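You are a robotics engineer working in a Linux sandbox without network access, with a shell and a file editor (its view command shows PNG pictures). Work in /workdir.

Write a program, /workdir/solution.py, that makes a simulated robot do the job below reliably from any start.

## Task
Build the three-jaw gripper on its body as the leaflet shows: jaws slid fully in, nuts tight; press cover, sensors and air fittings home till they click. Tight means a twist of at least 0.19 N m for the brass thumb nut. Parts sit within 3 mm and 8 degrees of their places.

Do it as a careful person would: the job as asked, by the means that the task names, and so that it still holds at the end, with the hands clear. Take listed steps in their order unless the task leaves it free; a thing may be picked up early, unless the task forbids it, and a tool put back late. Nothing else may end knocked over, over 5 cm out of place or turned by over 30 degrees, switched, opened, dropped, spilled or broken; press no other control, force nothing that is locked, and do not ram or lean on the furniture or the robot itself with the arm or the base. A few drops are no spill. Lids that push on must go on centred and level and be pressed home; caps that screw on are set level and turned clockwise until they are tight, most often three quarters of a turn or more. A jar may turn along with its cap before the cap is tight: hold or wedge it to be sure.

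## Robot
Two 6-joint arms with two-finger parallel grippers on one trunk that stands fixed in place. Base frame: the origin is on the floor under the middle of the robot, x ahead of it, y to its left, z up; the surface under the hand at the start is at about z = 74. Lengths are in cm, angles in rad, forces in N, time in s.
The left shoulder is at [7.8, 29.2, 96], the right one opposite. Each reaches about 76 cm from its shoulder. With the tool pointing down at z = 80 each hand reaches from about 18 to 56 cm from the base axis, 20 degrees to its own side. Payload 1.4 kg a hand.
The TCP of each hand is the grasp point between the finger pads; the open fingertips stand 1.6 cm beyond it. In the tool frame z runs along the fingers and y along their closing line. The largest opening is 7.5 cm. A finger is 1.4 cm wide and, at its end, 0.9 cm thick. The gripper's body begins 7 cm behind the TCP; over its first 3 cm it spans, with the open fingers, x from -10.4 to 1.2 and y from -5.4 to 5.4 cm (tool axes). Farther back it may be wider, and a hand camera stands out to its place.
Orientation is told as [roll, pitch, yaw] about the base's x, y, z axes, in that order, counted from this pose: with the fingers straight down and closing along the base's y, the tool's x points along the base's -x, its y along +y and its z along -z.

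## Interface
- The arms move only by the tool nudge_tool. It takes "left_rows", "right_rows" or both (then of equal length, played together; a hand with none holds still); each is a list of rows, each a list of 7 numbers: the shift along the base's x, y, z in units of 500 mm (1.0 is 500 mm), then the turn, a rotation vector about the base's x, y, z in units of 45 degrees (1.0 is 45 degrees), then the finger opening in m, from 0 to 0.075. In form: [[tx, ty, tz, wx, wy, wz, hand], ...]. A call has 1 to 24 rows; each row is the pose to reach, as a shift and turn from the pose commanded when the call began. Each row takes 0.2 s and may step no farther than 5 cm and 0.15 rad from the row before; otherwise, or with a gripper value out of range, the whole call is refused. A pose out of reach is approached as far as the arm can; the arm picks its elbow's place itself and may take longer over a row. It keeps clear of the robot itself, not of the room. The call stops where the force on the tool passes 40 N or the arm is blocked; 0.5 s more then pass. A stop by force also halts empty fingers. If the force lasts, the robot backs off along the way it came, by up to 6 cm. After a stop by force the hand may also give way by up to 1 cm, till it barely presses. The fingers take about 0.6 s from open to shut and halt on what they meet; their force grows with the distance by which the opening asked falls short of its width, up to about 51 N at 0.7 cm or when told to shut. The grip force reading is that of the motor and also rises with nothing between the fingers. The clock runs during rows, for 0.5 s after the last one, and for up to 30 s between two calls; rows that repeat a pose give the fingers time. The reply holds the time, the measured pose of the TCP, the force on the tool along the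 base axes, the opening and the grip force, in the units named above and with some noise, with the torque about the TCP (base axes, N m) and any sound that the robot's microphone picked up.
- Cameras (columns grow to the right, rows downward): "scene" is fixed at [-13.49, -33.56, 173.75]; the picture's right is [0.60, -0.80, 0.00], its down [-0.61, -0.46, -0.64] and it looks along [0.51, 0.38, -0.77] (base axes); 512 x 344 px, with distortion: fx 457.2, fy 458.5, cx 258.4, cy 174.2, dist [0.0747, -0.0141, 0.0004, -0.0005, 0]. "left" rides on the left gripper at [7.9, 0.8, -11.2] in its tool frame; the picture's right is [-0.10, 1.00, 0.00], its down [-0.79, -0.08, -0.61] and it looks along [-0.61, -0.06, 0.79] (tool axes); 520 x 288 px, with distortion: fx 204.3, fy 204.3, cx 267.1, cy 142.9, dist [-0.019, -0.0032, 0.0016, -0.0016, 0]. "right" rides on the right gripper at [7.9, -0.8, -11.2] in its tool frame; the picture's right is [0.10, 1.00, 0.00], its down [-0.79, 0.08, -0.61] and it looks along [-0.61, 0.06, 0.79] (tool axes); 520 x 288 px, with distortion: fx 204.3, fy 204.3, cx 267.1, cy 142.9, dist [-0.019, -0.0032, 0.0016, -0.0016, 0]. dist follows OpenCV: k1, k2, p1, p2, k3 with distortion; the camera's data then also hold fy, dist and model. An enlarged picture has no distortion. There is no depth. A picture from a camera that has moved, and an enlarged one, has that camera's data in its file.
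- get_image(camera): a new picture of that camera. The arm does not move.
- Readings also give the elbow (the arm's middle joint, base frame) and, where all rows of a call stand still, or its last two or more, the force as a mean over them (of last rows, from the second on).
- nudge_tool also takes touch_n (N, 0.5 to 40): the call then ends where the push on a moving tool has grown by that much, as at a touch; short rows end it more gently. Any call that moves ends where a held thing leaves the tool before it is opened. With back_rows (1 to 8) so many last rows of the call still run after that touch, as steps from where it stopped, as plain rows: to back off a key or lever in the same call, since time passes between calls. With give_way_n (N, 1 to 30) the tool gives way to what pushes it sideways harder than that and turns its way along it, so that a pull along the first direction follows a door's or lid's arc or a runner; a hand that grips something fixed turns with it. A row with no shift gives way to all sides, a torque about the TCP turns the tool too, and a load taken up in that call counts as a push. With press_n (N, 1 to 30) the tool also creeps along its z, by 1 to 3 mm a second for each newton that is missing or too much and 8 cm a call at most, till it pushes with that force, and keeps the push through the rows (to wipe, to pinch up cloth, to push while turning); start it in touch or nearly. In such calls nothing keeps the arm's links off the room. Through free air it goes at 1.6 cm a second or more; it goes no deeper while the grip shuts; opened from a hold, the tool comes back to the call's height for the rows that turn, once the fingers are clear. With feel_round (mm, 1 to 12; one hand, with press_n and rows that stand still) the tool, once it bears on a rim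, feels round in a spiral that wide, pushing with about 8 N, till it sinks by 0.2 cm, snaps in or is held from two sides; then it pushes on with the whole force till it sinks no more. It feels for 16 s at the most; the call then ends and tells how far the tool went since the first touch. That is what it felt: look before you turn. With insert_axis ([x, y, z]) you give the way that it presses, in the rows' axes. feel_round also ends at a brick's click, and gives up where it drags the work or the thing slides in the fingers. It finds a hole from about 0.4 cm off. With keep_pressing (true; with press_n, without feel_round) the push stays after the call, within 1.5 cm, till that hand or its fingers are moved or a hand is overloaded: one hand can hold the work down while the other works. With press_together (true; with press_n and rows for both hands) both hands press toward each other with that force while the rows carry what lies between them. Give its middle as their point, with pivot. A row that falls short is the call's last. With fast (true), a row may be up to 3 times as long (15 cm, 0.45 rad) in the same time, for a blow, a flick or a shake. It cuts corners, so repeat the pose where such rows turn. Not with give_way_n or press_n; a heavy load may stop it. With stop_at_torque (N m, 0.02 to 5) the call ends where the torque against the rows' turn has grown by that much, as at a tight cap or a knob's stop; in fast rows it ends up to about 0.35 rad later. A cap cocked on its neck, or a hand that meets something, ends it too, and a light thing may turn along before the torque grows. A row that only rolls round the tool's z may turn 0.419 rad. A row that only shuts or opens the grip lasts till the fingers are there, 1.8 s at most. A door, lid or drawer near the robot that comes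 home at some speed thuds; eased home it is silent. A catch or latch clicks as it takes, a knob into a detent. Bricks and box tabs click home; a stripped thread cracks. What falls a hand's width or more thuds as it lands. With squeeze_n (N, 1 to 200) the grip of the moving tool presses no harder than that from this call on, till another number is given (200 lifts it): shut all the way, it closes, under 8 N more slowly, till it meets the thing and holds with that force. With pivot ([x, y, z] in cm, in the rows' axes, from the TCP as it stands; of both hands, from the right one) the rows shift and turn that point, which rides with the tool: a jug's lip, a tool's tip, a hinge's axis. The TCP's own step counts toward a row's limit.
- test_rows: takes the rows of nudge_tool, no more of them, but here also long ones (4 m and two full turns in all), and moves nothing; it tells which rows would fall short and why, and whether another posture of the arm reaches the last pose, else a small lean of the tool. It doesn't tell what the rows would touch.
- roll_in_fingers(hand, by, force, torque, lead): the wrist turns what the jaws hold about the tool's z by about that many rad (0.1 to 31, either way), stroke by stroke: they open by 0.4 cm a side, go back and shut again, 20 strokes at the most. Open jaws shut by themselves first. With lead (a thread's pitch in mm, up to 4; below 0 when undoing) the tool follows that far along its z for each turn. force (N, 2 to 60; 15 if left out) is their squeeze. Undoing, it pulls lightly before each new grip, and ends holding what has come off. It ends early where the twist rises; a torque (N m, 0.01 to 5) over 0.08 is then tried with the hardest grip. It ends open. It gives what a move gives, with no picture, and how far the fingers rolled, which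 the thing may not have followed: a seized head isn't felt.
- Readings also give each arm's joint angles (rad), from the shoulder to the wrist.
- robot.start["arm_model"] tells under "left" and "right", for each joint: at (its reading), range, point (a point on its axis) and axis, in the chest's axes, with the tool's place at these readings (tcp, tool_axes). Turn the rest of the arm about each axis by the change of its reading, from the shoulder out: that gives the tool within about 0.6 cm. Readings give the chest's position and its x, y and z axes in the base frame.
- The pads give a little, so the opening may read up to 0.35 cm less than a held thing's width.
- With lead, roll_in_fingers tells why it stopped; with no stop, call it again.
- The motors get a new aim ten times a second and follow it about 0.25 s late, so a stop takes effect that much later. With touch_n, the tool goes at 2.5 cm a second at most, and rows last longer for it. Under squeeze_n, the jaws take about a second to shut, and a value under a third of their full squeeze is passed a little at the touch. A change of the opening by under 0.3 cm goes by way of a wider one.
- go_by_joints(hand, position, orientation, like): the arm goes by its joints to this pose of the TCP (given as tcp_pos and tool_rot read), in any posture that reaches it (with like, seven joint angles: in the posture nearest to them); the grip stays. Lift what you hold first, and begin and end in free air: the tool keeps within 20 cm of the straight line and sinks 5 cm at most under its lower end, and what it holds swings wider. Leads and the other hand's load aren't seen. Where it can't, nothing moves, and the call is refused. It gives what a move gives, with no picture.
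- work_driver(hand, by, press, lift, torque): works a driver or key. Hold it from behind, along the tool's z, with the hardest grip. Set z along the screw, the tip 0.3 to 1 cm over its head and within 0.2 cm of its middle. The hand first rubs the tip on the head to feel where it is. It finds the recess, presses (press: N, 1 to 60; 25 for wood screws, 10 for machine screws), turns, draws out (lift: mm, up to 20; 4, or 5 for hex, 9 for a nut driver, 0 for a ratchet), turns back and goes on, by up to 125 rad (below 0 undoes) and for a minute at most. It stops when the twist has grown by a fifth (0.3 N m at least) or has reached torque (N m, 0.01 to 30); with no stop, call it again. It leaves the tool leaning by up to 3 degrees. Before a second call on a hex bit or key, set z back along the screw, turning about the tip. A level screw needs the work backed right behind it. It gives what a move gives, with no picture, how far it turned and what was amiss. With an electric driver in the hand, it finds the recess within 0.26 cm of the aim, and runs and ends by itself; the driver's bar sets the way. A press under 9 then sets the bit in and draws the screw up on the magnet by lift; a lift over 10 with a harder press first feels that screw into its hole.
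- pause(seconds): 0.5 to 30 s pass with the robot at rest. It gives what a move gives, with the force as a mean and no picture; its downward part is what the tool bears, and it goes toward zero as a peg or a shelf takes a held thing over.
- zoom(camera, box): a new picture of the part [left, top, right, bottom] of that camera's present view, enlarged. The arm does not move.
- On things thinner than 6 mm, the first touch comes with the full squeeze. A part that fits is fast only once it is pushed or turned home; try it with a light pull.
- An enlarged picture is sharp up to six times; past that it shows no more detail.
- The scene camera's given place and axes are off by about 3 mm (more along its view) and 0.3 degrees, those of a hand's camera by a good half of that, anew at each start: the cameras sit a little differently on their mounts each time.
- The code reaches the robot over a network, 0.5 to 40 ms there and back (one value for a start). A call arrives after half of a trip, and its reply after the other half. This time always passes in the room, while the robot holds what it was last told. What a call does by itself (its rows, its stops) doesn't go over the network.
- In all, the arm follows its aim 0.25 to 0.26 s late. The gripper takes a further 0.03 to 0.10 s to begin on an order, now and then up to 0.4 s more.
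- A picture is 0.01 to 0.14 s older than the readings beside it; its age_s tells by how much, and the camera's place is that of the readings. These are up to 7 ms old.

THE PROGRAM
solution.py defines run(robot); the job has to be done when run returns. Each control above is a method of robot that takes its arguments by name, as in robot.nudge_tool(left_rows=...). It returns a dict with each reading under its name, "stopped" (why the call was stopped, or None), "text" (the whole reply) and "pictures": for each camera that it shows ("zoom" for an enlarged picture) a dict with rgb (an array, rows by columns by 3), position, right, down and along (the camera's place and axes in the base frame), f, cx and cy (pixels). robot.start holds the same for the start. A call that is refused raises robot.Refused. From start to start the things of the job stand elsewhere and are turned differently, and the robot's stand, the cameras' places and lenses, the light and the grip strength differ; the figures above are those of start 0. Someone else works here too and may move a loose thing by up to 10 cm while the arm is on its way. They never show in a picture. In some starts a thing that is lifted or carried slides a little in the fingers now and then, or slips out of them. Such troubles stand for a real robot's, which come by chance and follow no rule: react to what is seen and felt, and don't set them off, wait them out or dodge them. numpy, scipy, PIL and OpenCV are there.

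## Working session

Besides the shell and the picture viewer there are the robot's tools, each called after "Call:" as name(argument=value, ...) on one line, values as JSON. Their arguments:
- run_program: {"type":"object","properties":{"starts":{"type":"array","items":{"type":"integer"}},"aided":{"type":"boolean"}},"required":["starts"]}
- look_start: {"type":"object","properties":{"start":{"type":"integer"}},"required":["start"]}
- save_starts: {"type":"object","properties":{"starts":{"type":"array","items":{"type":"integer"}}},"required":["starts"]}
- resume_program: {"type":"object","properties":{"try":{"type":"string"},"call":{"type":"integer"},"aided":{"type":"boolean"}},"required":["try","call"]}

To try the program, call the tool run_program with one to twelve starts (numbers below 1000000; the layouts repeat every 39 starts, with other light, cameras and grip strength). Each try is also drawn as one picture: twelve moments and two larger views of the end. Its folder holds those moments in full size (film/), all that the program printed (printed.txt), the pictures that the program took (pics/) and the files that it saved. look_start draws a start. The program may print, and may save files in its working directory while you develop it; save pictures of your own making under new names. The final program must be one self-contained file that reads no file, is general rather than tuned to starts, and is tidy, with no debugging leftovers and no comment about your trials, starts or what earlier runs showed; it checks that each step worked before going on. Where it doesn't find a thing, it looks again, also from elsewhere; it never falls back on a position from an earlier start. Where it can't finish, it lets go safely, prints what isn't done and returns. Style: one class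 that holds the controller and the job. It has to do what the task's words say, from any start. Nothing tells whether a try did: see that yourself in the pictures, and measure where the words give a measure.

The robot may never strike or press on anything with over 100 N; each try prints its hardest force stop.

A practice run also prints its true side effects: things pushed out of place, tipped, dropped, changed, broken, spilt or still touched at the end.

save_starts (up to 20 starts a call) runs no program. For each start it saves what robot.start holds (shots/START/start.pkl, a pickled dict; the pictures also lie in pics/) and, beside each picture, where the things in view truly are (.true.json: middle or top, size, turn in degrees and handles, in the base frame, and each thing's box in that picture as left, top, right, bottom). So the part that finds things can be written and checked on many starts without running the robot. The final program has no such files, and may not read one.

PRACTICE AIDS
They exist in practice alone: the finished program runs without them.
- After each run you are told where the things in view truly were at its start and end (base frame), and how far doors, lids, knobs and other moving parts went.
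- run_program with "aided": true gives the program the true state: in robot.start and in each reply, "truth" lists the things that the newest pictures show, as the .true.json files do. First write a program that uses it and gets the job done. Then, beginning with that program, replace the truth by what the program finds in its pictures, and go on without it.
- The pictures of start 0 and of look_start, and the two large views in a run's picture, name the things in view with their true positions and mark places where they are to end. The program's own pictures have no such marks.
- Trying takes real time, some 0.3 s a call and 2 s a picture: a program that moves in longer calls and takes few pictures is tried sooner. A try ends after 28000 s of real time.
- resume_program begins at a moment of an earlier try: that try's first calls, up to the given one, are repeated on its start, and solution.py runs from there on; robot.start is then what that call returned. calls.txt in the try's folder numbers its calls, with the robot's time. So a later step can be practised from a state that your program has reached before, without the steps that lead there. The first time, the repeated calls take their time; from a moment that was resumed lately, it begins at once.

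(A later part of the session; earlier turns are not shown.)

```bash
cd /workdir; cat src/e_robot.py
```

```text
# -------------------------------------------------------------------------------------------------- the job

STIFFNESS = np.array([80.0, 80.0, 80.0, 10.0, 10.0, 10.0])  # of the joints, in N m per rad
FRICTION = np.array([0.005, 0.014, 0.007, 0.006, 0.006, 0.006])  # how far each joint trails its aim
DITHER = np.array([-0.009, 0.024, -0.016, -0.013, 0.012, -0.012])  # a shake that just breaks the joints loose
FADE = 1.4 * (1 - np.arange(11) / 10) * (-1) ** np.arange(11)
TRAVEL_HEIGHT = 91.0
MOUTH = 4.0  # how far out of its seat a jaw stands with its nose before the slot
NUT_GRIP = np.array([0.0, 0.0, 0.8])
TIGHT = 0.19  # N m


class Trouble(Exception):
    """A step did not work out."""


def leaning(yaw, pitch):
    """The tool turned about the vertical, with its fingers leaning away from the camera's side by pitch."""
    return about(2, yaw) @ about(1, -np.asarray(pitch)) @ DOWN


def tool_at(point, turned, point_in_tool):
    return pose(point - apply(turned, point_in_tool)) @ turned


def rise(T):
    return [lift(height) @ T for height in (0, 2.5, 6)]


def raised(hand, X, height):
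    """The pose lifted, and drawn in so that the arm is not stretched straight, where its force reading runs wild."""
    poses = pose(height * UP + np.arange(0, 12, 0.5)[:, None] * unit((ARM_BASE[hand] - X[:3, 3]) * (1, 1, 0))) @ X
    return poses[np.argmax(backward(hand, poses)[0][:, 2] > 0.5)]


def between(A, B, shares):
    shares = np.asarray(shares)[:, None]
    turned = pose(turn=shares * twist(B @ inv(A))[3:]) @ A
    turned[:, :3, 3] = A[:3, 3] + shares * (B[:3, 3] - A[:3, 3])
    return turned


class Assembly:
    def __init__(self, robot):
        self.robot = robot
        self.arms = [Rec(hand=hand, offsets=np.zeros(6), load=np.zeros(6), opening=7.5, held=None, sights=[],
                         shunned=[], parked=False, free=True, mounted=False) for hand in HANDS]
        self.clicked = False
        self.note(robot.start)
        self.cameras = {name: make_view(picture) for name, picture in robot.start["pictures"].items()}
        for arm in self.arms:
            arm.command, arm.aim = arm.read, arm.q
            arm.mount = inv(arm.read) @ self.cameras[arm.hand].T
        self.body = self.leaflet = None
        self.body_hint, self.leaflet_support = ((45, 0, 0), (10, 10, 0.1)), 0.0
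        self.table = {}
        self.loose, self.built = [], []

    # ---- moving

    def note(self, reply):
        self.reply = reply
        self.clicked = self.clicked or any(word in str(reply.get("heard")) for word in ("snap", "click"))
        for arm in self.arms:
            turn = Rotation.from_euler("xyz", reply[arm.hand + "_tool_rot"]).as_rotvec()
            arm.read = pose(reply[arm.hand + "_tcp_pos"], turn) @ DOWN
            arm.q = backward(arm.hand, arm.read)[0] + arm.offsets
            arm.tool = forward(arm.hand, arm.q)
            arm.width = reply[arm.hand + "_width"]
            arm.force = np.array(reply[arm.hand + "_ft_force"])
            arm.torque = np.array(reply[arm.hand + "_ft_torque"])

    def rows(self, arm, poses):
        rows = np.c_[(poses[:, :3, 3] - arm.command[:3, 3]) / 50, twist(poses @ inv(arm.command))[:, 3:] / (np.pi / 4),
                     [arm.opening / 100] * len(poses)]
        return {arm.hand + "_rows": rows.tolist()}

    def reaches(self, arm, X):
        """Whether the robot would let the tool go straight to this pose and a little below."""
        poses = forward(arm.hand, backward(arm.hand, lift([0.0, -0.7]) @ X)[0] - arm.offsets)
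        return "robot's body" not in self.robot.test_rows(**self.rows(arm, poses))["text"]

    def play(self, arm, joints, **options):
        """Sends joint aims as rows, with rows put in where a step is too long."""
        poses = [arm.command]
        for X in forward(arm.hand, np.asarray(joints) - arm.offsets):
            step = twist(inv(poses[-1]) @ X)
            count = int(max(norm(step[:3]) / 4.9, norm(step[3:]) / 0.147)) + 1
            poses += list(between(poses[-1], X, np.arange(1, count + 1) / count))
        arm.parked = arm.free = False
        for first in range(1, len(poses), 24):
            part = np.array(poses[first:first + 24])
            self.note(self.robot.nudge_tool(**self.rows(arm, part), **options))
            arm.command = part[-1]
            if self.reply["stopped"]:
                arm.command, arm.aim, arm.load = arm.read, arm.q, np.zeros(6)
                raise Trouble(f"the {arm.hand} arm was stopped: {self.reply['stopped']}")

    def paced(self, arm, path, speed):
        """Joint aims along a path, a row apart at this speed, and each ahead by its joint's friction."""
        poses = forward(arm.hand, path)
        steps = twist(inv(poses[:-1]) @ poses[1:])
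        rows = np.r_[0, np.cumsum(np.maximum(norm(steps[:, :3], axis=1) / (0.2 * speed),
                                             norm(steps[:, 3:], axis=1) / 0.125) + 1e-9)]
        marks = np.linspace(0, rows[-1], int(rows[-1]) + 2)
        joints = np.array([np.interp(marks, rows, column) for column in path.T]).T
        lead = np.zeros(6)
        for k, change in enumerate(np.diff(joints, axis=0), 1):
            lead = np.clip(lead + 6 * change, -FRICTION, FRICTION)
            joints[k] += lead
        return joints[1:]

    def straight(self, arm, *poses):
        """The joint path along straight lines from the present aim through the poses."""
        poses = [forward(arm.hand, arm.aim), *poses]
        return np.vstack([backward(arm.hand, between(A, B, np.linspace(0, 1, 12)))[0]
                          for A, B in zip(poses, poses[1:])])

    def move(self, arm, *poses, speed=10.0, force=(0, 0, 0), torque=(0, 0, 0), shake=0.0, **options):
        """Follows straight lines through the poses. The joints are aimed beyond them by as much as it takes for
        the held part, or the fingertips, to press with this force; a shake at the end breaks their friction."""
        path = self.straight(arm, *poses)
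        rows, arm.aim = self.paced(arm, path, speed), path[-1]
        point = arm.held.T[:3, 3] if arm.held else TIP
        load = jacobian(arm.hand, arm.aim, point).T @ np.r_[np.array(force) / 100, torque] / STIFFNESS
        ramp = int(np.abs((load - arm.load) * STIFFNESS).max() / 1.5) + 1
        rows = np.vstack([rows, *[rows[-1]] * (ramp - len(rows))])
        rows += arm.load + np.minimum(np.arange(1, len(rows) + 1) / ramp, 1)[:, None] * (load - arm.load)
        if shake:
            rows = np.vstack([rows[:-1], arm.aim + load + shake * FADE[:, None] * DITHER])
        arm.load = load
        self.play(arm, rows, **options)

    def settle(self, arm, X, speed=8.0):
        """Comes to rest at a pose in free air. What is left of the miss goes into the later aims."""
        self.move(arm, X, speed=speed, shake=1.0)
        if norm(arm.tool[:3, 3] - X[:3, 3]) < 1.2:
            arm.command = between(arm.command, arm.read, [0.5])[0]

    def reach(self, arm, X):
        """Settles with the fingers round a part, again if they come to rest too far off."""
        for _ in range(3):
            self.settle(arm, X)
            miss = norm(apply(arm.tool, PAD) - apply(X, PAD))
            self.log("reach", apply(arm.tool, PAD) - apply(X, PAD))
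            if miss < 0.22:
                break
        if miss > 0.7:
            raise Trouble(f"the {arm.hand} hand does not get to its place")

    def grip(self, arm, opening, rows=1, **options):
        arm.opening = float(np.clip(opening, 0, 7.5))
        aim = backward(arm.hand, arm.command)[0] + arm.offsets
        self.play(arm, [aim] * rows, **options)

    def clearance(self, arm, poses, width, things, near=3.0):
        """How far the hand at each pose, with what the arm holds, stays from the things and the table."""
        width = round(float(width), 1)
        points = hand_points(width)
        if arm and arm.held:
            points = np.vstack([points, apply(arm.held.T, arm.held.kind.shape.points[::7])])
        over_table, points = np.where(points[:, 2] > 0.7, 0.6, -0.1), apply(poses, points)
        tops = [apply(T, UP * shape.points[:, 2].max()) for shape, T in things if shape.radius < 5]
        poked = distance(apply(inv(poses), np.reshape(tops, (-1, 3))), [(hand_shape(width), np.eye(4))], near + 0.3)
        return np.min([distance(points, things, near), poked - 0.3, (points[..., 2] - TABLE + over_table).min(1)], 0)

    def travel(self, arm, X):
        """Rises, crosses over at a safe height and comes down to the pose."""
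        for other in self.arms:
            if other is not arm and not other.parked and X is not arm.home:
                self.park(other)
        here = forward(arm.hand, arm.aim)
        things, best = self.things(), None
        for height in (TRAVEL_HEIGHT - 4, TRAVEL_HEIGHT, TRAVEL_HEIGHT + 4):
            A, B = [raised(arm.hand, P, max(0.0, height - P[2, 3])) for P in (here, X)]
            qa, qb = backward(arm.hand, A)[0], backward(arm.hand, B)[0]
            middle = backward(arm.hand, pose(ARM_BASE[arm.hand] * (1, 1, 0) + (0, 0, 98))
                              @ about(2, (qa[0] + qb[0]) / 2) @ pose((36, 0, 0)) @ leaning(0, 0.3))[0]
            for stops in ([qa, qb], [qa, middle, qb], [qa, np.r_[qa[0], middle[1:]], np.r_[qb[0], middle[1:]], qb]):
                over = np.vstack([np.linspace(a, b, 14) for a, b in zip(stops, stops[1:])])
                room = self.clearance(arm, forward(arm.hand, over), arm.opening, things).min()
                merit = min(room, 2.0) - 0.1 * len(stops) - 0.01 * height
                if best is None or merit > best[0]:
                    best = merit, room, A, B, over
                if room > 2:
                    break
            if best[1] > 2:
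                break
        _, room, A, B, over = best
        down = backward(arm.hand, between(B, X, np.linspace(0, 1, 12)))[0]
        rows = self.paced(arm, np.vstack([self.straight(arm, A), over, down]), 16 if arm.held else 21)
        arm.aim = down[-1]
        arm.load = np.zeros(6)
        self.play(arm, rows)

    def park(self, arm):
        self.travel(arm, arm.home)
        arm.parked = True

    # ---- looking

    def things(self, but=None):
        """Everything that is known to stand on the table, and the robot's own stand."""
        fixed = [(BODY, self.body), (RACK, self.body), (LEAFLET, self.leaflet), (STAND, np.eye(4))]
        return ([(shape, T) for shape, T in fixed if T is not None]
                + [(part.kind.shape, part.T) for part in self.built + self.loose if part is not but])

    def look(self, arm=None, points=None, margin=1.0):
        """A picture of a hand's camera, or of the scene's, enlarged to these points and a margin round them."""
        name = arm.hand if arm else "scene"
        whole = self.cameras[name]
        whole.T = arm.tool @ arm.mount if arm else whole.T
        if points is None:
            picture = self.robot.get_image(camera=name)["pictures"][name]
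        else:
            uv = pixels(whole, points)
            margin *= whole.K[0, 0] / max(apply(inv(whole.T), points)[:, 2].mean(), 5)
            half = np.clip(((np.ptp(uv, axis=0) + 2 * margin) / whole.size).max(), 1 / 6, 0.9) * whole.size / 2
            middle = np.clip((uv.min(0) + uv.max(0)) / 2, half, whole.size - half)
            corners = np.round(np.r_[middle - half, middle + half]).astype(int).tolist()
            picture = self.robot.zoom(camera=name, box=corners)["pictures"]["zoom"]
        view = make_view(picture)
        view.T, view.name = whole.T, name
        if arm:
            view.covers = [(fingers(round(max(arm.width, 0.01), 2)), arm.tool)]
            view.covers += [(arm.held.kind.shape, arm.tool @ arm.held.T)] if arm.held else []
        return view

    def viewpoints(self, arm, point, away, pitches=(0.0, 0.2, 0.4)):
        """Free poses from which the hand's camera sees the point over its fingertips, with their joint angles."""
        azimuth = np.arctan2(*(point - ARM_BASE[arm.hand])[1::-1])
        turned = leaning(azimuth + np.linspace(-0.9, 0.9, 7)[:, None], np.array(pitches)[None]).reshape(-1, 4, 4)
        poses = tool_at(point, turned, arm.mount[:3, 3] + away * np.array([-0.34, 0, 0.94]))
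        joints, room = backward(arm.hand, poses)
        good = (room > 0.15) & (self.clearance(None, poses, 7.5, self.things(), 4.0) > 3)
        return poses[good], joints[good]

    def find_body(self, view, near=None):
        """The body's pose as this view has it, or None. Without a near pose the table's middle is searched."""
        guesses = [near] if near is not None else sweep(
            view, BODY, np.arange(30, 62, 0.4), np.arange(-22, 22, 0.4), np.radians([-20, -10, 0, 10, 20]), keep=3)
        guesses = [pose((s - 1) * (T[:3, 3] - view.T[:3, 3])) @ T @ about(2, a)
                   for T in guesses for s in (0.95, 1, 1.05) for a in (-0.08, 0, 0.08)]
        sigma = (1, 1, 1, 0.05, 0.05, 0.08) if view.covers else (1, 1, 0.3, 0.005, 0.005, 0.08)
        fits = [track(view, BODY, T, sigma, self.things()[4:], (10, 7, 5, 3, 2, 2), 5)
                for T in slide(view, BODY, guesses, 80, shrink=3)]
        T, support = max(fits, key=lambda fit: fit[1], default=(None, 0))
        self.show(view, "body", [(BODY, T)], support)
        return T if support > 0.55 else None

    def calibrate_mount(self, arm):
        """Corrects the camera's place on the hand by the outline of the fingers."""
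        shape = fingers(round(arm.width, 2), False)
        view = self.look(arm, apply(arm.tool, shape.points[shape.points[:, 2] > -2]), 0.5)
        view.covers = [(mesh([box(-9, 3, -9, 9, -7, -4.2)]), arm.tool)]
        T, support = track(view, shape, arm.tool, (0.13, 0.13, 0.13, 0.003, 0.003, 0.003),
                           reaches=(12, 8, 5, 3, 2), step=3, creases=False)
        self.show(view, "fingers", [(shape, T)], support)
        if support > 0.75:
            arm.mount, arm.mounted = inv(T) @ view.T, True

    def calibrate_joints(self):
        """Fits the joint offsets of both arms, and the body's place, to all sights of the body."""
        middle = lift(4.0)

        def misses(x):
            body = pose((x[0], x[1], TABLE), x[2] * UP) @ middle
            out = [x[3:] / 0.05, (x[:3] - self.body_hint[0]) / self.body_hint[1]]
            for arm, offsets in zip(self.arms, x[3:].reshape(2, 6)):
                if arm.sights:
                    joints, seen = map(np.array, zip(*arm.sights))
                    miss = twist(inv(body) @ forward(arm.hand, joints + offsets) @ arm.mount @ seen @ middle)
                    out.append(np.ravel(miss / (0.1, 0.1, 0.1, 0.006, 0.006, 0.006)))
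            return np.concatenate(out)

        first = np.r_[self.body[:2, 3], twist(self.body)[5], self.arms[0].offsets, self.arms[1].offsets]
        fit = least_squares(misses, first, loss="soft_l1", f_scale=2.0, x_scale="jac")
        self.body = pose((*fit.x[:2], TABLE), fit.x[2] * UP)
        for arm, offsets in zip(self.arms, fit.x[3:].reshape(2, 6)):
            arm.aim, arm.offsets = arm.aim + offsets - arm.offsets, offsets
        self.note(self.reply)
        self.log("calibration", fit.x, np.sqrt(np.mean(fit.fun[15:] ** 2)))

    def calibrate(self, arm):
        """Looks at the body from five postures that differ as much as may be."""
        used = []
        for away in (33, 28, 24, 28, 24, 30, 26, 30):
            middle = apply(self.body, (-1.5, 0, 3))
            poses, joints = self.viewpoints(arm, middle, away, (-0.2, 0.0, 0.2, 0.45, 0.6))
            if not len(poses):
                continue
            unlike = norm(joints[:, None] - used, axis=2).min(1) if used else -np.abs(joints[:, 5]) - joints[:, 1]
            self.travel(arm, poses[unlike.argmax()])
            used.append(arm.aim)
            if arm.sights:
                T = self.find_body(self.look(arm, apply(self.body, BODY.points[:16]), 0.3), self.body)
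            else:
                T = self.find_body(self.look(arm))
            if T is not None:
                arm.sights.append((arm.q - arm.offsets, inv(arm.tool @ arm.mount) @ T))
                if not arm.mounted and len(used) > 1:
                    self.calibrate_mount(arm)
                self.calibrate_joints()
                if len(arm.sights) in (1, 5):
                    self.find_leaflet(self.look(arm))
            if len(arm.sights) == 5:
                return
        if len(arm.sights) < 3:
            raise Trouble(f"the {arm.hand} camera does not find the gripper's body")

    def find_leaflet(self, view):
        x, y = self.body[:2, 3]
        guesses = sweep(view, LEAFLET, x + np.arange(12, 32, 0.6), y + np.arange(-20, 20, 0.6),
                        np.radians(np.arange(-21, 22, 3)))
        fits = [track(view, LEAFLET, T, (2, 2, 0.1, 0.005, 0.005, 0.1)) for T in guesses]
        T, support = max(fits, key=lambda fit: fit[1], default=(None, 0))
        self.show(view, "leaflet", [(LEAFLET, T)], support)
        if support > self.leaflet_support:
            self.leaflet, self.leaflet_support = T, support

    def floor(self, place):
        """The height of what a loose part stands on at this place."""
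        x, y, _ = apply(inv(self.body), place)
        return TABLE + PLATE * (-9.76 < x < 6.55 and abs(y) < 7.12)

    def prepare(self):
        """Finds the body and the leaflet, and calibrates both arms and the scene's camera."""
        for arm, side in zip(self.arms, (1, -1)):
            arm.home = pose(ARM_BASE[arm.hand] + (0, 0, 2)) @ about(2, side * 0.9) @ pose((33, 0, 0)) @ leaning(0, 0.2)
            self.park(arm)
        self.body = pose((45, 0, TABLE))
        scene = self.look()
        seen = self.find_body(scene)
        if seen is not None:
            seen = self.find_body(self.look(None, apply(seen, BODY.points[:16])), seen)
        if seen is not None:
            self.body = pose((*seen[:2, 3], TABLE), twist(seen)[5] * UP)
            self.body_hint = twist(seen)[[0, 1, 5]], (0.5, 0.5, 0.006)
        self.find_leaflet(scene)
        for arm in self.arms:
            self.calibrate(arm)
```

```bash
cd /workdir; cat src/f_map.py
```

```text
    # ---- keeping track of the loose parts

    def colours(self, view):
        tone = table_tone(view, self.things())
        if tone is not None:
            self.table[view.name] = tone
        return colour_maps(view, self.table.get(view.name, np.array([0.08, -0.25, 4.9])))

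    def inspect(self, arm, colour, place, expected=None):
        """Enlarges a place and tells which part of this colour is there, as this camera has it, or None."""
        view = self.look(arm, place[None], 3.6 if colour in ("grey", "orange", "blue") else 2.6)
        things = self.things()
        likeness, known = self.colours(view)[colour], open_ground(view, colour, things)
        near = sorted(blobs(view, likeness * known, 0.6), key=lambda blob: norm(blob[1] - place))[:2]
        found = [identify(view, likeness, known, colour, uv, 0.3 * span, self.floor, things, 0.3)
                 for uv, spot, span in near if norm(spot - place) < 4.5]
        alike = paint(view, [(p.kind.shape, p.T) for p in self.built], [colour])
        found = [part for part in found if part and part.score > 0.33
                 and alike[paint(view, [(part.kind.shape, part.T)], [colour]) > 0].mean() < 0.4]
        found = [part for part in found if part.kind is expected] or found
        self.show(view, "inspect", [(p.kind.shape, p.T) for p in found], [(p.kind.name, p.rest, round(p.score, 2)) for p in found])
        return min(found, key=lambda part: norm(part.T[:2, 3] - place[:2]), default=None)

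    def enter(self, part):
        """Puts a part on the list of loose ones, in place of any that it overlaps."""
        middle = apply(part.T, part.kind.shape.middle)
        same = [p for p in self.loose if norm((apply(p.T, p.kind.shape.middle) - middle)[:2])
                < (1.9 if p.kind.colour == part.kind.colour else 0.8)]
        self.loose = [p for p in self.loose if p not in same] + [part]
        return part

    def scan(self, arm):
        """Takes a wide picture, drops the parts that are gone and looks closely at what is new."""
        view = self.look(arm)
        maps = self.colours(view)
        for part in list(self.loose):
            shape, colour = part.kind.shape, part.kind.colour
            mine = paint(view, [(shape, part.T)], [colour]) > 0
            others = paint(view, view.covers + self.things(part)) > 0
            if mine.sum() > 60 and inside(view, pixels(view, apply(part.T, shape.points))).all():
                if others[mine].mean() < 0.2 and maps[colour][mine & ~others].mean() < 0.12:
                    self.loose.remove(part)
        for colour, likeness in maps.items():
            known = open_ground(view, colour, self.things())
            known *= 1 - grown(paint(view, [(p.kind.shape, p.T) for p in self.loose
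                                            if colour in p.kind.shape.colours]), 5)
            for _, place, _ in blobs(view, likeness * known, 2.5 if colour == "grey" else 0.8):
                if norm(place[:2] - view.T[:2, 3]) < 1.7 * (view.T[2, 3] - TABLE) + 4:
                    part = self.inspect(arm, colour, place)
                    if part:
                        self.enter(part)
        self.show(view, "scan", [(p.kind.shape, p.T) for p in self.loose], len(self.loose))

    def missing(self, kind):
        return kind.count - sum(part.kind is kind for part in self.built + self.loose)

    def survey(self, kinds, shift=0.0):
        """Looks over the table, place by place, till none of these kinds is missing."""
        x = self.body[0, 3] + shift
        places = [(-14, 12), (10, 12), (-14, 36), (8, 36), (-22, 24), (18, 26), (-4, 48)]
        for arm in sorted(self.arms, key=lambda a: a.parked):
            side = np.sign(ARM_BASE[arm.hand][1])
            for k, (dx, y) in enumerate(places):
                if not any(self.missing(kind) > 0 for kind in kinds):
                    return
                poses, joints = self.viewpoints(arm, np.array([max(x + dx, 24), side * (y + shift), TABLE]), 31,
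                                                (-0.4, -0.2, 0, 0.2, 0.4, 0.6))
                if len(poses):
                    self.travel(arm, poses[np.argmin(0.5 * np.abs(joints[:, 5]) - poses[:, 2, 0])])
                    self.scan(arm)

    # ---- planning grips

    def grips(self, kind):
        """Poses of the tool in the part's frame, with the widths to pinch and how little each is liked."""
        poses, widths, dislike = [], [], []
        for point, width, turns, pitches in kind.holds:
            turns = turns or ([0.0] if kind.axial else np.arange(0, 2 * np.pi, np.pi / 12))
            for pitch in np.radians(pitches):
                these = tool_at(np.array(point), leaning(np.array(turns), pitch), PAD)
                these = these[distance(apply(these, hand_points(width + 0.4)), [(kind.shape, np.eye(4))]) > -0.12]
                poses += list(these)
                widths += [width] * len(these)
                dislike += [min(2.5 * (pitch - 0.25) ** 2, 2.5 + 0.2 * abs(pitch))] * len(these)
        return Rec(poses=np.array(poses), widths=np.array(widths), dislike=np.array(dislike))

    def options(self, kind, grips, places, spare, part=None, now=None, slack=0.0):
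        """For each arm and grip, the cost and the tool's pose of the best way to hold the part at its places.

        The first place is where the fingers open or shut, the others lie on the way there. It costs to come near
        other things or the end of the arm's reach, and to have something between the camera and the part."""
        things, loose = self.things(part), [(p.kind.shape, p.T) for p in self.loose if p is not part]
        spins = about(2, np.arange(0, 2 * np.pi, np.pi / 18) if kind.axial else np.zeros(1))
        poses = np.array(places)[:, None, None] @ spins[None, None] @ grips.poses[None, :, None]
        level = np.abs(poses[0, ..., 2, 1]) < 0.3
        reach = np.array([backward(arm.hand, poses)[1].min(0) for arm in self.arms]) + slack / 5
        tried = level & (reach.max(0) > 0.08) & (apply(poses[0], CAMERA)[..., 2] > TABLE + 1.5)
        room, berth, sight = np.full((3, *tried.shape), -1.0)
        for width in np.unique(grips.widths):
            these = tried & (grips.widths == width)[:, None]
            if these.any():
                room[these] = slack + np.min([self.clearance(None, P[these], width + spare, things, 1.5) for P in poses], 0)
                berth[these] = distance(apply(poses[0][these], hand_points(round(width + spare, 1))), loose, 2.5)
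                pad, eye = apply(poses[0][these], PAD)[:, None], apply(poses[0][these], CAMERA)[:, None]
                rays = [pad + np.linspace(0.14, 0.8, 10)[:, None] * (eye + up * UP - pad) for up in (0, 5)]
                sight[these] = distance(np.hstack(rays), things, 1.0)
        cost = (0.15 / np.maximum(room, 0.02) + 0.8 / np.maximum(berth, 0.2) - 0.3 + 5 * poses[0, ..., 2, 1] ** 2
                + 2 * np.clip(0.6 - sight, 0, 1) + 0.08 / np.maximum(reach - 0.05, 0.01)
                + np.where((room > 0.02) & (reach > 0.08), 0, np.inf))
        for arm_cost, arm in zip(cost, self.arms):
            for X in arm.shunned:
                apart = norm(poses[0, ..., :3, 3] - X[:3, 3], axis=2) / 6 + norm(poses[0, ..., :3, :3] - X[:3, :3], axis=(2, 3))
                arm_cost += 4 * np.maximum(1 - apart, 0)
        if now:
            cost += 0.2 * norm(poses[0, ..., :3, :3] - now.take[:3, :3], axis=(2, 3))
            cost[[arm is not now.arm for arm in self.arms]] += 1
        best = cost.argmin(2)
        return cost.min(2), poses[0][np.arange(len(grips.poses)), best]

    def spots(self, kind, rests, but=None, falls=((0.0, 0.0),)):
        """Free places on the table where a part can be set down in these rests, to be gripped anew.

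        Where the hand cannot get low enough, the part is let go from a height and at a tilt out of falls."""
        x, y = np.mgrid[24:58:2.0, -30:31:2.0].reshape(2, -1)
        places = np.c_[x, y, 0 * x + TABLE + 1]
        merit = np.minimum(distance(places[:, None], self.things(but), 9.0), 0.7 * (x - 17))
        far = np.array([norm(places[:, :2] - base[:2], axis=1) for base in ARM_BASE.values()])
        both = merit - 0.4 * np.maximum(far.max(0) - 46, 0)
        chosen = {both.argmax(), np.where(norm(places - places[both.argmax()], axis=1) > 8, both, -99).argmax()}
        chosen |= {(merit - 0.2 * np.abs(reach - 40)).argmax() for reach in far}
        spots = []
        for place, rest, (height, tilt) in product([places[k] for k in chosen if merit[k] > 4], rests, falls):
            for yaw in [0] if kind.axial and abs(rest[2, 2]) > 0.99 and not tilt else np.arange(8) * np.pi / 4:
                T = about(2, yaw) @ rest
                T = pose((*(place - apply(T, kind.shape.middle))[:2], TABLE)) @ T
                spots.append(Rec(kind=kind, seat=None, T=T, way=rise(lift(height) @ T @ about(1, -tilt)),
                                 price=2 * height + 4 * tilt + (rest[2, 2] < 0.99)))
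        return spots

    def plan(self, parts, goals, now=None):
        """The first leg of the cheapest way to bring one of the parts to one of the goals, or None.

        If one grip won't do, the way leads over free spots. With `now`, the plan under way, its pose is preferred."""
        kind, but = parts[0].kind, parts[0]
        grips = self.grips(kind)
        takes = [self.options(kind, grips, rise(part.T), 1.2, part, now) for part in parts]
        if not any(np.isfinite(cost).any() for cost, _ in takes):
            return None
        ends = [Rec(goal=goal, put=self.options(kind, grips, goal.way, 0.9, but if now else None), onward=goal.price)
                for goal in goals]
        for rests, falls, enough in (([], [], 4), (kind.rests[:1], [(0, 0)], 12), (kind.rests[:1], [(1, 0), (1.1, 0.42)], 14),
                                     (kind.rests[1:3], [(0, 0), (1, 0)], 0)):
            for spot in self.spots(kind, rests, but, falls):
                put = self.options(kind, grips, spot.way, 1.2, but)
                if np.isfinite(put[0]).any():
                    take = self.options(kind, grips, rise(spot.T), 1.2, but) if spot.way[0][2, 3] != spot.T[2, 3] else put
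                    ends.append(Rec(goal=spot, put=put, take=take, onward=np.inf))
            for _ in range(4):
                onward = np.min([end.put[0] + end.onward for end in ends], 0) + grips.dislike
                for end in ends[len(goals):]:
                    end.onward = (end.take[0] + onward).min() + end.goal.price + 2.5
            cost = np.array([[take[0] + end.put[0] + grips.dislike + end.onward for end in ends] for take in takes])
            if now or cost.min() < enough:
                break
        p, e, a, g = np.unravel_index(cost.argmin(), cost.shape)
        if np.isfinite(cost.min()):
            return Rec(cost=cost.min(), arm=self.arms[a], part=parts[p], goal=ends[e].goal, width=grips.widths[g],
                       take=takes[p][1][a, g], put=ends[e].put[1][a, g])
        return None

    # ---- taking

    def approach(self, plan):
        """Brings the hand over the plan's part and looks at it from there. Returns the plan that then holds."""
        kind = plan.part.kind
        for _ in range(4):
            arm, part = plan.arm, plan.part
            top = apply(part.T, kind.shape.points)[:, 2].max()
            hover = lift(max(5.0, top + 3.4 - plan.take[2, 3])) @ plan.take
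            arm.opening = min(plan.width + 1.2, 7.5)
            self.travel(arm, hover)
            self.scan(arm)
            middle = apply(part.T, kind.shape.middle)
            listed = min((p for p in self.loose if p.kind is kind), default=None,
                         key=lambda p: norm(apply(p.T, kind.shape.middle) - middle))
            if listed is None or norm(apply(listed.T, kind.shape.middle) - middle) > 12:
                raise Trouble(f"the {kind.name} is no longer where it was")
            self.loose.remove(listed)
            part = self.inspect(arm, kind.colour, apply(listed.T, kind.shape.middle), kind)
            if part is None or self.enter(part).kind is not kind:
                arm.shunned += [plan.take] * (part is None and norm(apply(listed.T, kind.shape.middle) - middle) < 2)
                raise Trouble(f"the {kind.name} is not recognised from close by")
            for other in [p for p in self.loose if p is not part and norm(p.T[:2, 3] - part.T[:2, 3]) < 7]:
                seen = self.inspect(arm, other.kind.colour, apply(other.T, other.kind.shape.middle), other.kind)
                if seen and seen.kind is other.kind and norm(seen.T[:3, 3] - other.T[:3, 3]) < 1.5:
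                    other.T = seen.T
            plan = self.plan([part], [plan.goal], plan)
            if plan is None:
                raise Trouble(f"the {kind.name} cannot be gripped as planned")
            above = lift(hover[2, 3] - plan.take[2, 3]) @ plan.take
            away = twist(inv(hover) @ above)
            if plan.arm is arm and norm(away[:3]) < 3 and norm(away[3:]) < 0.5:
                arm.opening = min(plan.width + 1.2, 7.5)
                self.move(arm, above)
                if self.reaches(arm, plan.take):
                    return plan
                arm.shunned.append(plan.take)
                raise Trouble(f"the robot's stand is in the way to the {kind.name}")
        raise Trouble(f"no steady view of the {kind.name}")

    def refit(self, arm, part, slack):
        """The pose of a part that lies between or before the open fingers, as the hand's camera now has it."""
        shape, things = part.kind.shape, self.things(part)
        view = self.look(arm, apply(part.T, shape.points), 0.5)
        sigma = np.r_[[slack] * 3, np.abs(part.T[:3, :3].T @ (0.015, 0.015, 0.05))]
        fits = [track(view, shape, T, sigma, things, (10, 6, 4, 3, 2), prior=part.T)
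                for T in [part.T] + slide(view, shape, [part.T], 50, things)]
        T, support = polish(view, shape, max(fits, key=lambda fit: fit[1])[0], sigma, things, part.T)
        self.show(view, "between", [(shape, T)], support, T[:3, 3] - part.T[:3, 3], twist(inv(part.T) @ T)[3:])
        if support < 0.3:
            self.loose = [p for p in self.loose if p is not part]
            raise Trouble(f"the {part.kind.name} has been moved")
        return T

    def close_on(self, plan):
        """Comes down round the plan's part, aiming anew on the way, and shuts the fingers on it."""
        arm, part, kind = plan.arm, plan.part, plan.part.kind
        pinch = apply(inv(part.T) @ plan.take, PAD)
        self.move(arm, lift(1.5) @ plan.take, speed=6)
        part.T = self.refit(arm, part, 0.3)
        self.reach(arm, tool_at(apply(part.T, pinch), plan.take, PAD))
        held = inv(arm.tool) @ self.refit(arm, part, 0.1)
        self.pinch(arm, plan.width, kind)
        arm.held = Rec(kind=kind, T=pose((0, -apply(held, pinch)[1], 0)) @ held, width=plan.width, pinch=pinch)

    def pinch(self, arm, width, kind):
        self.grip(arm, 0, 2, squeeze_n=200)
        self.log("gripped", kind.name, arm.hand, arm.width, width, "pitch", np.degrees(np.arcsin(-arm.tool[2, 0])))
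        if not -0.45 < arm.width - width < 0.2:
            raise Trouble(f"the fingers did not close on the {kind.name}")

    def take(self, plan):
        """Grips the plan's part and lifts it. Returns the plan that it came to."""
        plan = self.approach(plan)
        try:
            self.close_on(plan)
        except Trouble:
            plan.arm.shunned.append(plan.take)
            raise
        self.loose.remove(plan.part)
        self.move(plan.arm, lift(5) @ plan.take)
        return plan

    def measure_held(self, arm):
        """Finds the part between the fingers afresh, also where it has slid or turned."""
        held, shape = arm.held, arm.held.kind.shape
        if not self.still_held(arm):
            raise Trouble(f"the {held.kind.name} has slipped out of the fingers")
        last, others, sigma = arm.tool @ held.T, self.things(), np.array([0.15, 0.15, 0.15, 0.05, 0.05, 0.1])
        for margin, tilts, spins in ((0.5, (0, -0.12, 0.12), (0,)), (1.6, np.arange(-0.75, 0.8, 0.15), (0, -0.3, 0.3))):
            view = self.look(arm, apply(last, shape.points), margin)
            view.covers = view.covers[:1]
            turned = [pose(turn=a * inv(held.T)[:3, 1]) @ about(2, b)
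                      for a in tilts for b in (spins if held.kind is JAW else (0,))]
            guesses = slide(view, shape, last @ pose(held.pinch) @ np.array(turned) @ pose(-held.pinch),
                            40 + 40 * margin, others, keep=int(2 + 2 * margin))
            fits = [track(view, shape, T, sigma, others, (10, 7, 4, 3, 2)) for T in [last] + guesses]
            T, support = polish(view, shape, max(fits, key=lambda f: f[1])[0], sigma * (2, 2, 2, 1, 1, 1), others)
            self.show(view, "held", [(shape, T)], support, twist(inv(arm.tool) @ T @ inv(held.T)), apply(inv(arm.tool) @ T, held.pinch))
            if support > (0.45 if margin < 1 else 0.33):
                held.T = inv(arm.tool) @ T
                return
        raise Trouble(f"the {held.kind.name} is not recognised in the fingers")

    def holding_at(self, arm, place):
        """The tool's pose that brings the held part to a place; a round part keeps its turn."""
        now = forward(arm.hand, arm.aim) @ arm.held.T
        if arm.held.kind.axial:
            place = pose(place[:3, 3]) @ pose(turn=swing(now[:3, 2], place[:3, 2])) @ pose(-now[:3, 3]) @ now
        return place @ inv(arm.held.T)

    def carry(self, arm, *places, **options):
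        poses = [self.holding_at(arm, place) for place in places]
        if backward(arm.hand, np.array(poses))[1].min() < 0.01:
            raise Trouble(f"the {arm.held.kind.name} is held so that its place is out of reach")
        self.move(arm, *poses, **options)

    def off(self, arm, place, point=(0, 0, 0)):
        """How far a point of the held part is from where it is to be, along the place's axes."""
        return apply(inv(place) @ arm.tool @ arm.held.T, np.array(point, float)) - point

    def bring(self, arm, goals):
        """Carries the held part to just over the goal that suits its grip best. Returns that goal."""
        held, k = arm.held, self.arms.index(arm)
        grip = Rec(poses=inv(held.T)[None], widths=np.array([held.width]))
        ways = [(*[x[k, 0] for x in self.options(held.kind, grip, goal.way, 0.7, slack=0.2)], goal) for goal in goals]
        cost, put, goal = min(ways, key=lambda way: way[0] + way[2].price, default=(np.inf, None, None))
        self.log("bring", cost, goal and goal.way[0][:3, 3])
        if not np.isfinite(cost):
            raise Trouble(f"the {held.kind.name} is held so that it cannot be put in")
        self.travel(arm, goal.way[-1] @ inv(goal.way[0]) @ put)
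        return goal

    def relax(self, arm):
        """Aims the joints where they are, so that the hand no longer pushes on anything."""
        self.move(arm, arm.tool)

    def let_go(self, arm, spare=0.9, away=4.5):
        """Opens the fingers and lifts the hand off."""
        width, arm.held = arm.held.width if arm.held else arm.width, None
        self.grip(arm, width + spare, 2)
        self.move(arm, lift(away / 2) @ arm.tool, raised(arm.hand, arm.tool, away), speed=5)

    def set_down(self, arm, spot):
        self.scan(arm)
        if distance(apply(spot.way[0], spot.kind.shape.points)[None], self.things())[0] < 1.5:
            raise Trouble("something has been put on the free spot")
        self.settle(arm, self.holding_at(arm, lift(0.7) @ spot.way[0]))
        for depth in (0.3, 0.7, 1.1):
            self.carry(arm, lift(-depth) @ spot.way[0], speed=1.5)
            self.log("set down", (arm.tool @ arm.held.T)[:3, 3] - spot.way[0][:3, 3], arm.force)
            if (arm.tool @ arm.held.T)[2, 3] - spot.way[0][2, 3] > 0.35 - depth:
                break
        self.relax(arm)
        self.enter(Rec(kind=spot.kind, T=spot.T))
        self.let_go(arm, 1.2)

    def show(self, *a):
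        pass

    def log(self, *a):
        pass
```

```bash
cd /workdir; cat src/g_skills.py
```

```text
    # ---- seeing the work

    def stack(self, slot):
        return [part for part in self.built if slot is not None and part.goal.slot == slot]

    def find_stack(self, view, B, stack):
        """The pose of a jaw with what is on it, which may have slid out of its slot a little."""
        foot, shift = stack[0].goal.seat, B @ inv(self.body)
        shape = mesh([s for p in stack for s in placed(p.kind.shape.solids, inv(foot) @ p.goal.seat)])
        others = [(BODY, B)] + [(p.kind.shape, shift @ p.T) for p in self.loose + self.built if p not in stack]
        last = (inv(self.body @ foot) @ stack[0].T)[0, 3]
        T, support = B @ foot, 0.0
        for out in sorted(np.arange(0, 3.3, 0.25), key=lambda x: abs(x - last)):
            fit = track(view, shape, B @ foot @ pose((out, 0, 0)), (0.3, 0.06, 0.04, 0.005, 0.005, 0.015), others,
                        (6, 4, 3, 2), 3)
            T, support = max((T, support), fit, key=lambda f: f[1])
            if support > 0.7 and abs(out - last) > 0.25:
                break
        self.show(view, "stack", [(shape, T)], support, twist(inv(B @ foot) @ T))
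        if support < 0.25:
            raise Trouble("a jaw is not seen well")
        for part in stack:
            part.T = inv(shift) @ T @ inv(foot) @ part.goal.seat
        return T

    def sight(self, arm, goal):
        """Looks at a goal. Returns the view, and the body's and the seat's pose as this view has them."""
        marks = [apply(goal.seat, (0, 0, 0)), apply(goal.seat, (0, 0, goal.entry))]
        marks += [BODY_TOP * UP] * (goal.slot is not None)
        view = self.look(arm, apply(self.body, np.array(marks)), 3.5)
        stack = self.stack(goal.slot)
        firm = [part for part in self.built if part.goal.done and part not in stack]
        work = mesh(BODY.solids + [s for p in firm for s in placed(p.kind.shape.solids, inv(self.body) @ p.T)])
        others = [(p.kind.shape, p.T) for p in self.loose + self.built if p not in firm]
        fits = [track(view, work, T, (0.3, 0.3, 0.3, 0.01, 0.01, 0.01), others, (8, 5, 3, 2, 2), prior=self.body)
                for T in [self.body] + slide(view, work, [self.body], 40, others)]
        B, support = max(fits, key=lambda fit: fit[1] - 0.1 * norm(fit[0][:3, 3] - self.body[:3, 3]))
        self.show(view, "body", [(work, B)], support, twist(inv(self.body) @ B))
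        if support < 0.38:
            raise Trouble("the body is not seen well")
        below = [part for part in stack if part.goal is not goal]
        if not below:
            return view, B, B @ goal.seat
        return view, B, self.find_stack(view, B, below) @ inv(below[0].goal.seat) @ goal.seat

    def locate(self, arm, part):
        """Finds a part that has been put in. Returns its pose as the view has it, and its twist from its seat."""
        goal, shape = part.goal, part.kind.shape
        view, B, seat = self.sight(arm, goal)
        others = [(other, B @ inv(self.body) @ T) for other, T in self.things(part)]
        shifts = [(x, 0, 0) for x in np.arange(0, 4.1, 0.4)] if part.kind is JAW else [
            (0, 0, z) for z in np.arange(0, goal.entry + 0.1, 0.35)]
        fits = [track(view, shape, T, (0.15, 0.15, 0.2, 0.04, 0.04, 0.08), others, (8, 5, 3, 2, 2), 3)
                for T in seat @ pose(shifts)]
        T, support = max(fits, key=lambda fit: fit[1] - 0.03 * norm(fit[0][:3, 3] - seat[:3, 3]))
        miss = twist(inv(seat) @ T) * (1, 1, 1, 1, 1, not part.kind.axial)
        self.show(view, "done", [(shape, T)], part.kind.name, support, miss)
        if support < 0.35:
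            return None, None
        part.T = self.body @ inv(B) @ T
        return T, miss

    def view_of(self, goal, turn):
        """Brings a camera to see a goal; each turn gives another view. Returns the arm."""
        middle = apply(self.body @ goal.seat, (0, 0, 1.0))
        choices = [(abs(q[5] - 0.7 * (-1) ** turn * (turn > 0)) + 0.05 * norm(middle - ARM_BASE[arm.hand]), arm, X)
                   for arm in self.arms for away in (18, 21, 24)
                   for X, q in zip(*self.viewpoints(arm, middle, away, (0.2, 0.35, 0.5)))]
        if not choices:
            raise Trouble(f"no view of the {goal.kind.name}")
        _, arm, X = min(choices, key=lambda choice: choice[0])
        self.travel(arm, X)
        return arm

    # ---- putting parts in

    def line_up(self, arm, goal, over):
        """Measures the held part and its seat, and comes to rest with the part at this pose from the seat."""
        self.measure_held(arm)
        seat = self.sight(arm, goal)[2]
        self.carry(arm, seat @ over, speed=6, shake=1.0)
        self.measure_held(arm)
        return self.sight(arm, goal)[2]

    def dips(self, arm, goal):
        """Dips the held part at its hole or stud again and again, each time allowing for the last miss.

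        Whenever it may have entered, this yields the seat and the pose that the part was aimed at."""
        for aims in ([(0, 0), (0, 0)], [(0, 0), (0.12, 0), (-0.12, 0)], [(0, 0), (0, 0.12), (0, -0.12)]):
            seat, shift = self.line_up(arm, goal, lift(goal.entry + 0.8)), np.zeros(3)
            for aim in aims:
                mouth = seat @ pose((*aim, goal.entry))
                for _ in range(4):
                    self.carry(arm, mouth @ pose(shift + 0.7 * UP), mouth @ pose(shift - 0.7 * UP), speed=1.5)
                    miss = self.off(arm, mouth)
                    self.log("dip", aim, miss)
                    if miss[2] < (-0.12 if goal.kind is NUT else -0.34) or norm(miss[:2]) < 0.09:
                        yield seat, mouth @ pose(shift - 0.7 * UP)
                        break
                    shift[:2] -= 0.6 * np.clip(miss[:2], -0.4, 0.4)
            self.carry(arm, seat @ lift(goal.entry + 2.0), speed=4)
        raise Trouble(f"the {goal.kind.name} does not go in")

    def enter_hole(self, arm, goal, push):
        """Finds the hole or stud, so that the held part sinks under this push. Returns the seat."""
        for seat, aim in self.dips(arm, goal):
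            self.carry(arm, aim @ lift(-0.15), speed=1.5, force=-push * UP)
            self.log("probe", self.off(arm, seat @ lift(goal.entry)))
            if self.off(arm, seat)[2] < goal.entry - 0.5 - 0.03 * push:
                return seat

    def lower_in(self, arm, goal):
        """Lowers the held part into the bore or onto a stud, and lets it go."""
        seat = self.enter_hole(arm, goal, 0.0 if goal.kind is RING else 1.0)
        force = seat[:3, :3] @ (-0.5 * (goal.slot is not None), 0, -1.5)
        for k in range(9):
            height = self.off(arm, seat)[2]
            if height < goal.release + 0.05:
                break
            self.carry(arm, seat @ lift(max(height - 1.5, goal.release - 0.1)), speed=2, force=force, shake=0.5 * (k > 3))
            self.log("lower", self.off(arm, seat))
        if self.off(arm, seat)[2] > goal.release + 0.6:
            raise Trouble(f"the {goal.kind.name} sticks on its way down")
        self.relax(arm)
        self.let_go(arm)

    def press_in(self, arm, goal):
        """Presses the held part in, harder and harder, till it clicks."""
        self.clicked = False
        seat = self.enter_hole(arm, goal, 1.0 if goal.kind is COVER else 6.0)
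        for push in (4, 7, 10, 14, 18, 22, 25)[goal.kind is not COVER:]:
            if self.clicked:
                break
            self.carry(arm, seat @ lift(max(self.off(arm, seat)[2] - 0.3, 0)), speed=2, force=-push * UP)
            self.log("press", push, self.off(arm, seat))
        if not self.clicked:
            raise Trouble(f"the {goal.kind.name} does not click")
        goal.clicked = True
        self.relax(arm)
        self.let_go(arm)

    def push_jaw(self, arm, seat):
        """Slides the held jaw on till it is home. The push is aimed at its foot, so that it doesn't tilt and jam."""
        inward = -seat[:3, 0]
        for k in range(8):
            out = self.off(arm, seat)[0]
            last = out < 0.9
            self.carry(arm, seat @ pose((max(out - 1.5, 0), 0, 0)), speed=1.5, force=inward * (3 if last else 2),
                       shake=0.6 * (last or k > 3))
            self.log("push", self.off(arm, seat), twist(inv(seat) @ arm.tool @ arm.held.T)[3:])
            if last and self.off(arm, seat)[0] < 0.1:
                break
        for push in (1.5, 0.5):
            self.move(arm, arm.tool, force=push * inward)

    def slide_in(self, arm, goal):
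        """Sets the held jaw's nose on the ledge before its slot and slides it in."""
        for _ in range(4):
            seat, shift = self.line_up(arm, goal, pose((MOUTH, 0, 0.7))), np.zeros(3)
            for _ in range(6):
                mouth = seat @ pose(shift + (MOUTH, 0, 0))
                self.carry(arm, mouth @ lift(0.7), mouth @ lift(-0.25), speed=1.5)
                miss = self.off(arm, seat @ pose((MOUTH, 0, 0)), (-2.5, 0, 0))
                self.log("land", miss)
                if abs(miss[1]) < 0.1 and abs(miss[0]) < 0.2:
                    break
                shift[:2] -= 0.6 * np.clip(miss[:2], -0.4, 0.4)
            for out, force in ((3.3, (-1, 0, -1.5)), (2.5, (-1.5, 0, -0.5))):
                self.carry(arm, seat @ pose((out, shift[1], 0)), speed=1.5, force=seat[:3, :3] @ force)
            self.measure_held(arm)
            nose = self.off(arm, seat, (-2.5, 0, 0))
            self.log("nose", nose, twist(inv(seat) @ arm.tool @ arm.held.T)[3:])
            if nose[0] < 3.1:
                self.push_jaw(arm, seat)
                self.let_go(arm, 1.0)
                return
            self.back_out(arm, goal)
        raise Trouble("the jaw does not enter its slot")

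    def start_nut(self, arm, goal):
        """Sets the held nut level on its stud, starts it on the thread and lets it go."""
        for seat, _ in self.dips(arm, goal):
            self.measure_held(arm)
            seat = self.sight(arm, goal)[2]
            miss = self.off(arm, seat)
            self.log("perch", miss)
            across = seat[:3, :2] @ miss[:2] @ arm.tool[:3, 1]
            if abs(across) < 0.14 and norm(miss[:2]) < 0.27 and miss[2] < goal.entry - 0.05:
                poses = pose(seat[:3, 3]) @ about(2, -np.arange(0, 1.3, 0.2)) @ pose(-seat[:3, 3]) @ arm.tool
                free = np.cumprod(backward(arm.hand, poses)[1] > 0.03).astype(bool)
                self.move(arm, arm.tool, *poses[free], force=seat[:3, :3] @ (-0.5, 0, -2))
                self.relax(arm)
                self.let_go(arm, 1.2, 3.0)
                return

    def back_out(self, arm, goal):
        """Takes the held part out of its slot or hole, or off its stud."""
        seat = self.body @ goal.seat
        self.relax(arm)
        out, _, height = self.off(arm, seat)
        if goal.kind is JAW and height < 1 and out < MOUTH + 0.5:
            self.move(arm, pose((MOUTH + 0.6 - out) * seat[:3, 0]) @ arm.tool, speed=2, force=1.5 * seat[:3, 0])
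        self.move(arm, lift(max(goal.entry + 2.5 - height, 0.5)) @ arm.tool, speed=3)

    # ---- finishing what has been put in

    def regrip(self, part):
        """Grips a part that is on the body. Returns the arm."""
        grips = self.grips(part.kind)
        cost, poses = self.options(part.kind, grips, rise(part.T), 1.2, part)
        a, g = np.unravel_index((cost + grips.dislike).argmin(), cost.shape)
        if not np.isfinite(cost[a, g]):
            raise Trouble(f"the {part.kind.name} cannot be gripped again")
        plan = Rec(arm=self.arms[a], part=part, take=poses[a, g], width=grips.widths[g])
        plan.arm.opening = plan.width + 1.2
        self.travel(plan.arm, lift(5) @ plan.take)
        self.close_on(plan)
        return plan.arm

    def slide_home(self, slot):
        """Grips the topmost part on a jaw and pushes the jaw fully in."""
        stack = self.stack(slot)
        arm = self.regrip(stack[-1])
        width, arm.held = arm.held.width, None
        view, B, seat = self.sight(arm, stack[0].goal)
        arm.held = Rec(kind=JAW, T=inv(arm.tool) @ self.find_stack(view, B, stack), width=width)
        try:
            self.push_jaw(arm, seat)
        finally:
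            self.let_go(arm, 1.2)
        return arm

    def stroke(self, arm, nut):
        """The longest free clockwise sweep of the tool round a nut, as turns of the tool a tenth of a rad apart."""
        best, things = [], self.things(nut)
        for pitch in (0.15, 0.0, 0.3, -0.15, 0.45, 0.6, -0.3):
            turns = leaning(-np.arange(0, 4 * np.pi, 0.1), pitch)
            poses = tool_at(apply(nut.T, NUT_GRIP) + np.array([[[0, 0, 3]], [[0, 0, 0]]]), turns, PAD)
            free = (backward(arm.hand, poses)[1].min(0) > 0.13) & (self.clearance(None, poses[1], 3.7, things) > 0.5)
            for first, last in np.flatnonzero(np.diff(np.r_[0, free, 0])).reshape(-1, 2):
                best = turns[first:last] if last - first > len(best) + 3 else best
        return best

    def turn_nut(self, arm, poses, inward, pace, idle):
        """One stroke with the nut gripped, in pieces that get short once the twist grows. Idle collects the
        readings of the free turning. Returns how many of the poses were used, and whether the nut is tight."""
        done, twists = 0, [0.0] * 8
        while done < len(poses) - 1:
            piece = poses[done + 1:done + 1 + pace]
            done += len(piece)
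            self.move(arm, *piece, force=0.7 * inward - UP)
            reading = (arm.torque + np.cross(arm.tool[:3, 3] - apply(arm.tool, PAD), arm.force) / 100)[2]
            twists.append(reading - np.median(idle))
            self.log("twist", done, reading, twists[-1]) if twists[-1] > 0.09 else None
            if min(twists[-2:]) > 2 * TIGHT or min(twists[-3:]) > 1.45 * TIGHT or np.median(twists[-8:]) > 1.3 * TIGHT:
                return done, True
            if twists[-1] > 0.1:
                pace = 1
            else:
                idle.append(reading)
                pace = max(pace, 3)
        return done, False

    def tighten(self, nut):
        """Turns a nut down stroke by stroke till it is tight on its sleeve. Returns the arm."""
        arm, turns = max(((arm, self.stroke(arm, nut)) for arm in self.arms),
                         key=lambda choice: len(choice[1]) * (1.0 if choice[0].parked else 1.3))
        self.log("stroke", arm.hand, len(turns), len(turns) and np.degrees(np.arcsin(-turns[0][2, 0])))
        if len(turns) < 5:
            raise Trouble("there is no room to turn a nut")
        inward, idle = -(self.body @ nut.goal.seat)[:3, 0], [0.1] * 3
        arm.opening = 3.7
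        self.travel(arm, tool_at(apply(nut.T, NUT_GRIP) + 3 * UP, turns[0], PAD))
        for _ in range(600 // len(turns)):
            T, miss = self.locate(arm, nut)
            if T is None or norm(miss[:2]) > 0.4:
                raise Trouble("the nut is not seen on its stud")
            poses = tool_at(apply(T, NUT_GRIP), turns, PAD)
            self.reach(arm, poses[0])
            self.pinch(arm, NUT.holds[0][1], NUT)
            done, tight = self.turn_nut(arm, poses, inward, 13 if miss[2] > 0.3 else 3, idle)
            if tight and miss[2] < 0.4:
                for push in (2.5, 1.5, 0.5):
                    self.move(arm, arm.tool, force=push * inward)
                self.let_go(arm, 1.3, 3.0)
                nut.tight = True
                return arm
            if tight:
                self.move(arm, *poses[done::-1])
                done = 0
            self.relax(arm)
            self.grip(arm, 3.7, 2)
            self.move(arm, *poses[done::-1])
        raise Trouble("a nut does not get tight")

    def finish(self, part, arm=None):
        """Checks a part that has been put in and does one thing that it still needs. Returns the arm that did it,
        or None if nothing is left to do."""
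        goal = part.goal
        for turn in range(3):
            arm = self.view_of(goal, turn) if turn or arm is None else arm
            T, miss = self.locate(arm, part)
            if T is not None or goal.clicked:
                break
        else:
            self.built.remove(part)
            raise Trouble(f"the {part.kind.name} is not in its place")
        if part.kind is NUT and not part.tight and norm(miss[:2]) < 0.4:
            return self.tighten(part)
        if goal.clicked or part.kind is JAW or part.tight or (
                goal.skill != self.press_in and norm(miss[:3]) < 0.3 and norm(miss[3:]) < 0.13):
            out = (inv(self.body @ goal.seat) @ self.stack(goal.slot)[0].T)[0, 3] if goal.slot is not None else 0.0
            if out > (0.18 if part.kind in (JAW, NUT) else 0.6):
                return self.slide_home(goal.slot)
            part.T = self.body @ goal.seat @ pose((max(out, 0), 0, 0))
            return None
        arm = self.regrip(part)
        self.built.remove(part)
        self.put_in(arm, goal, True)
        return arm
```

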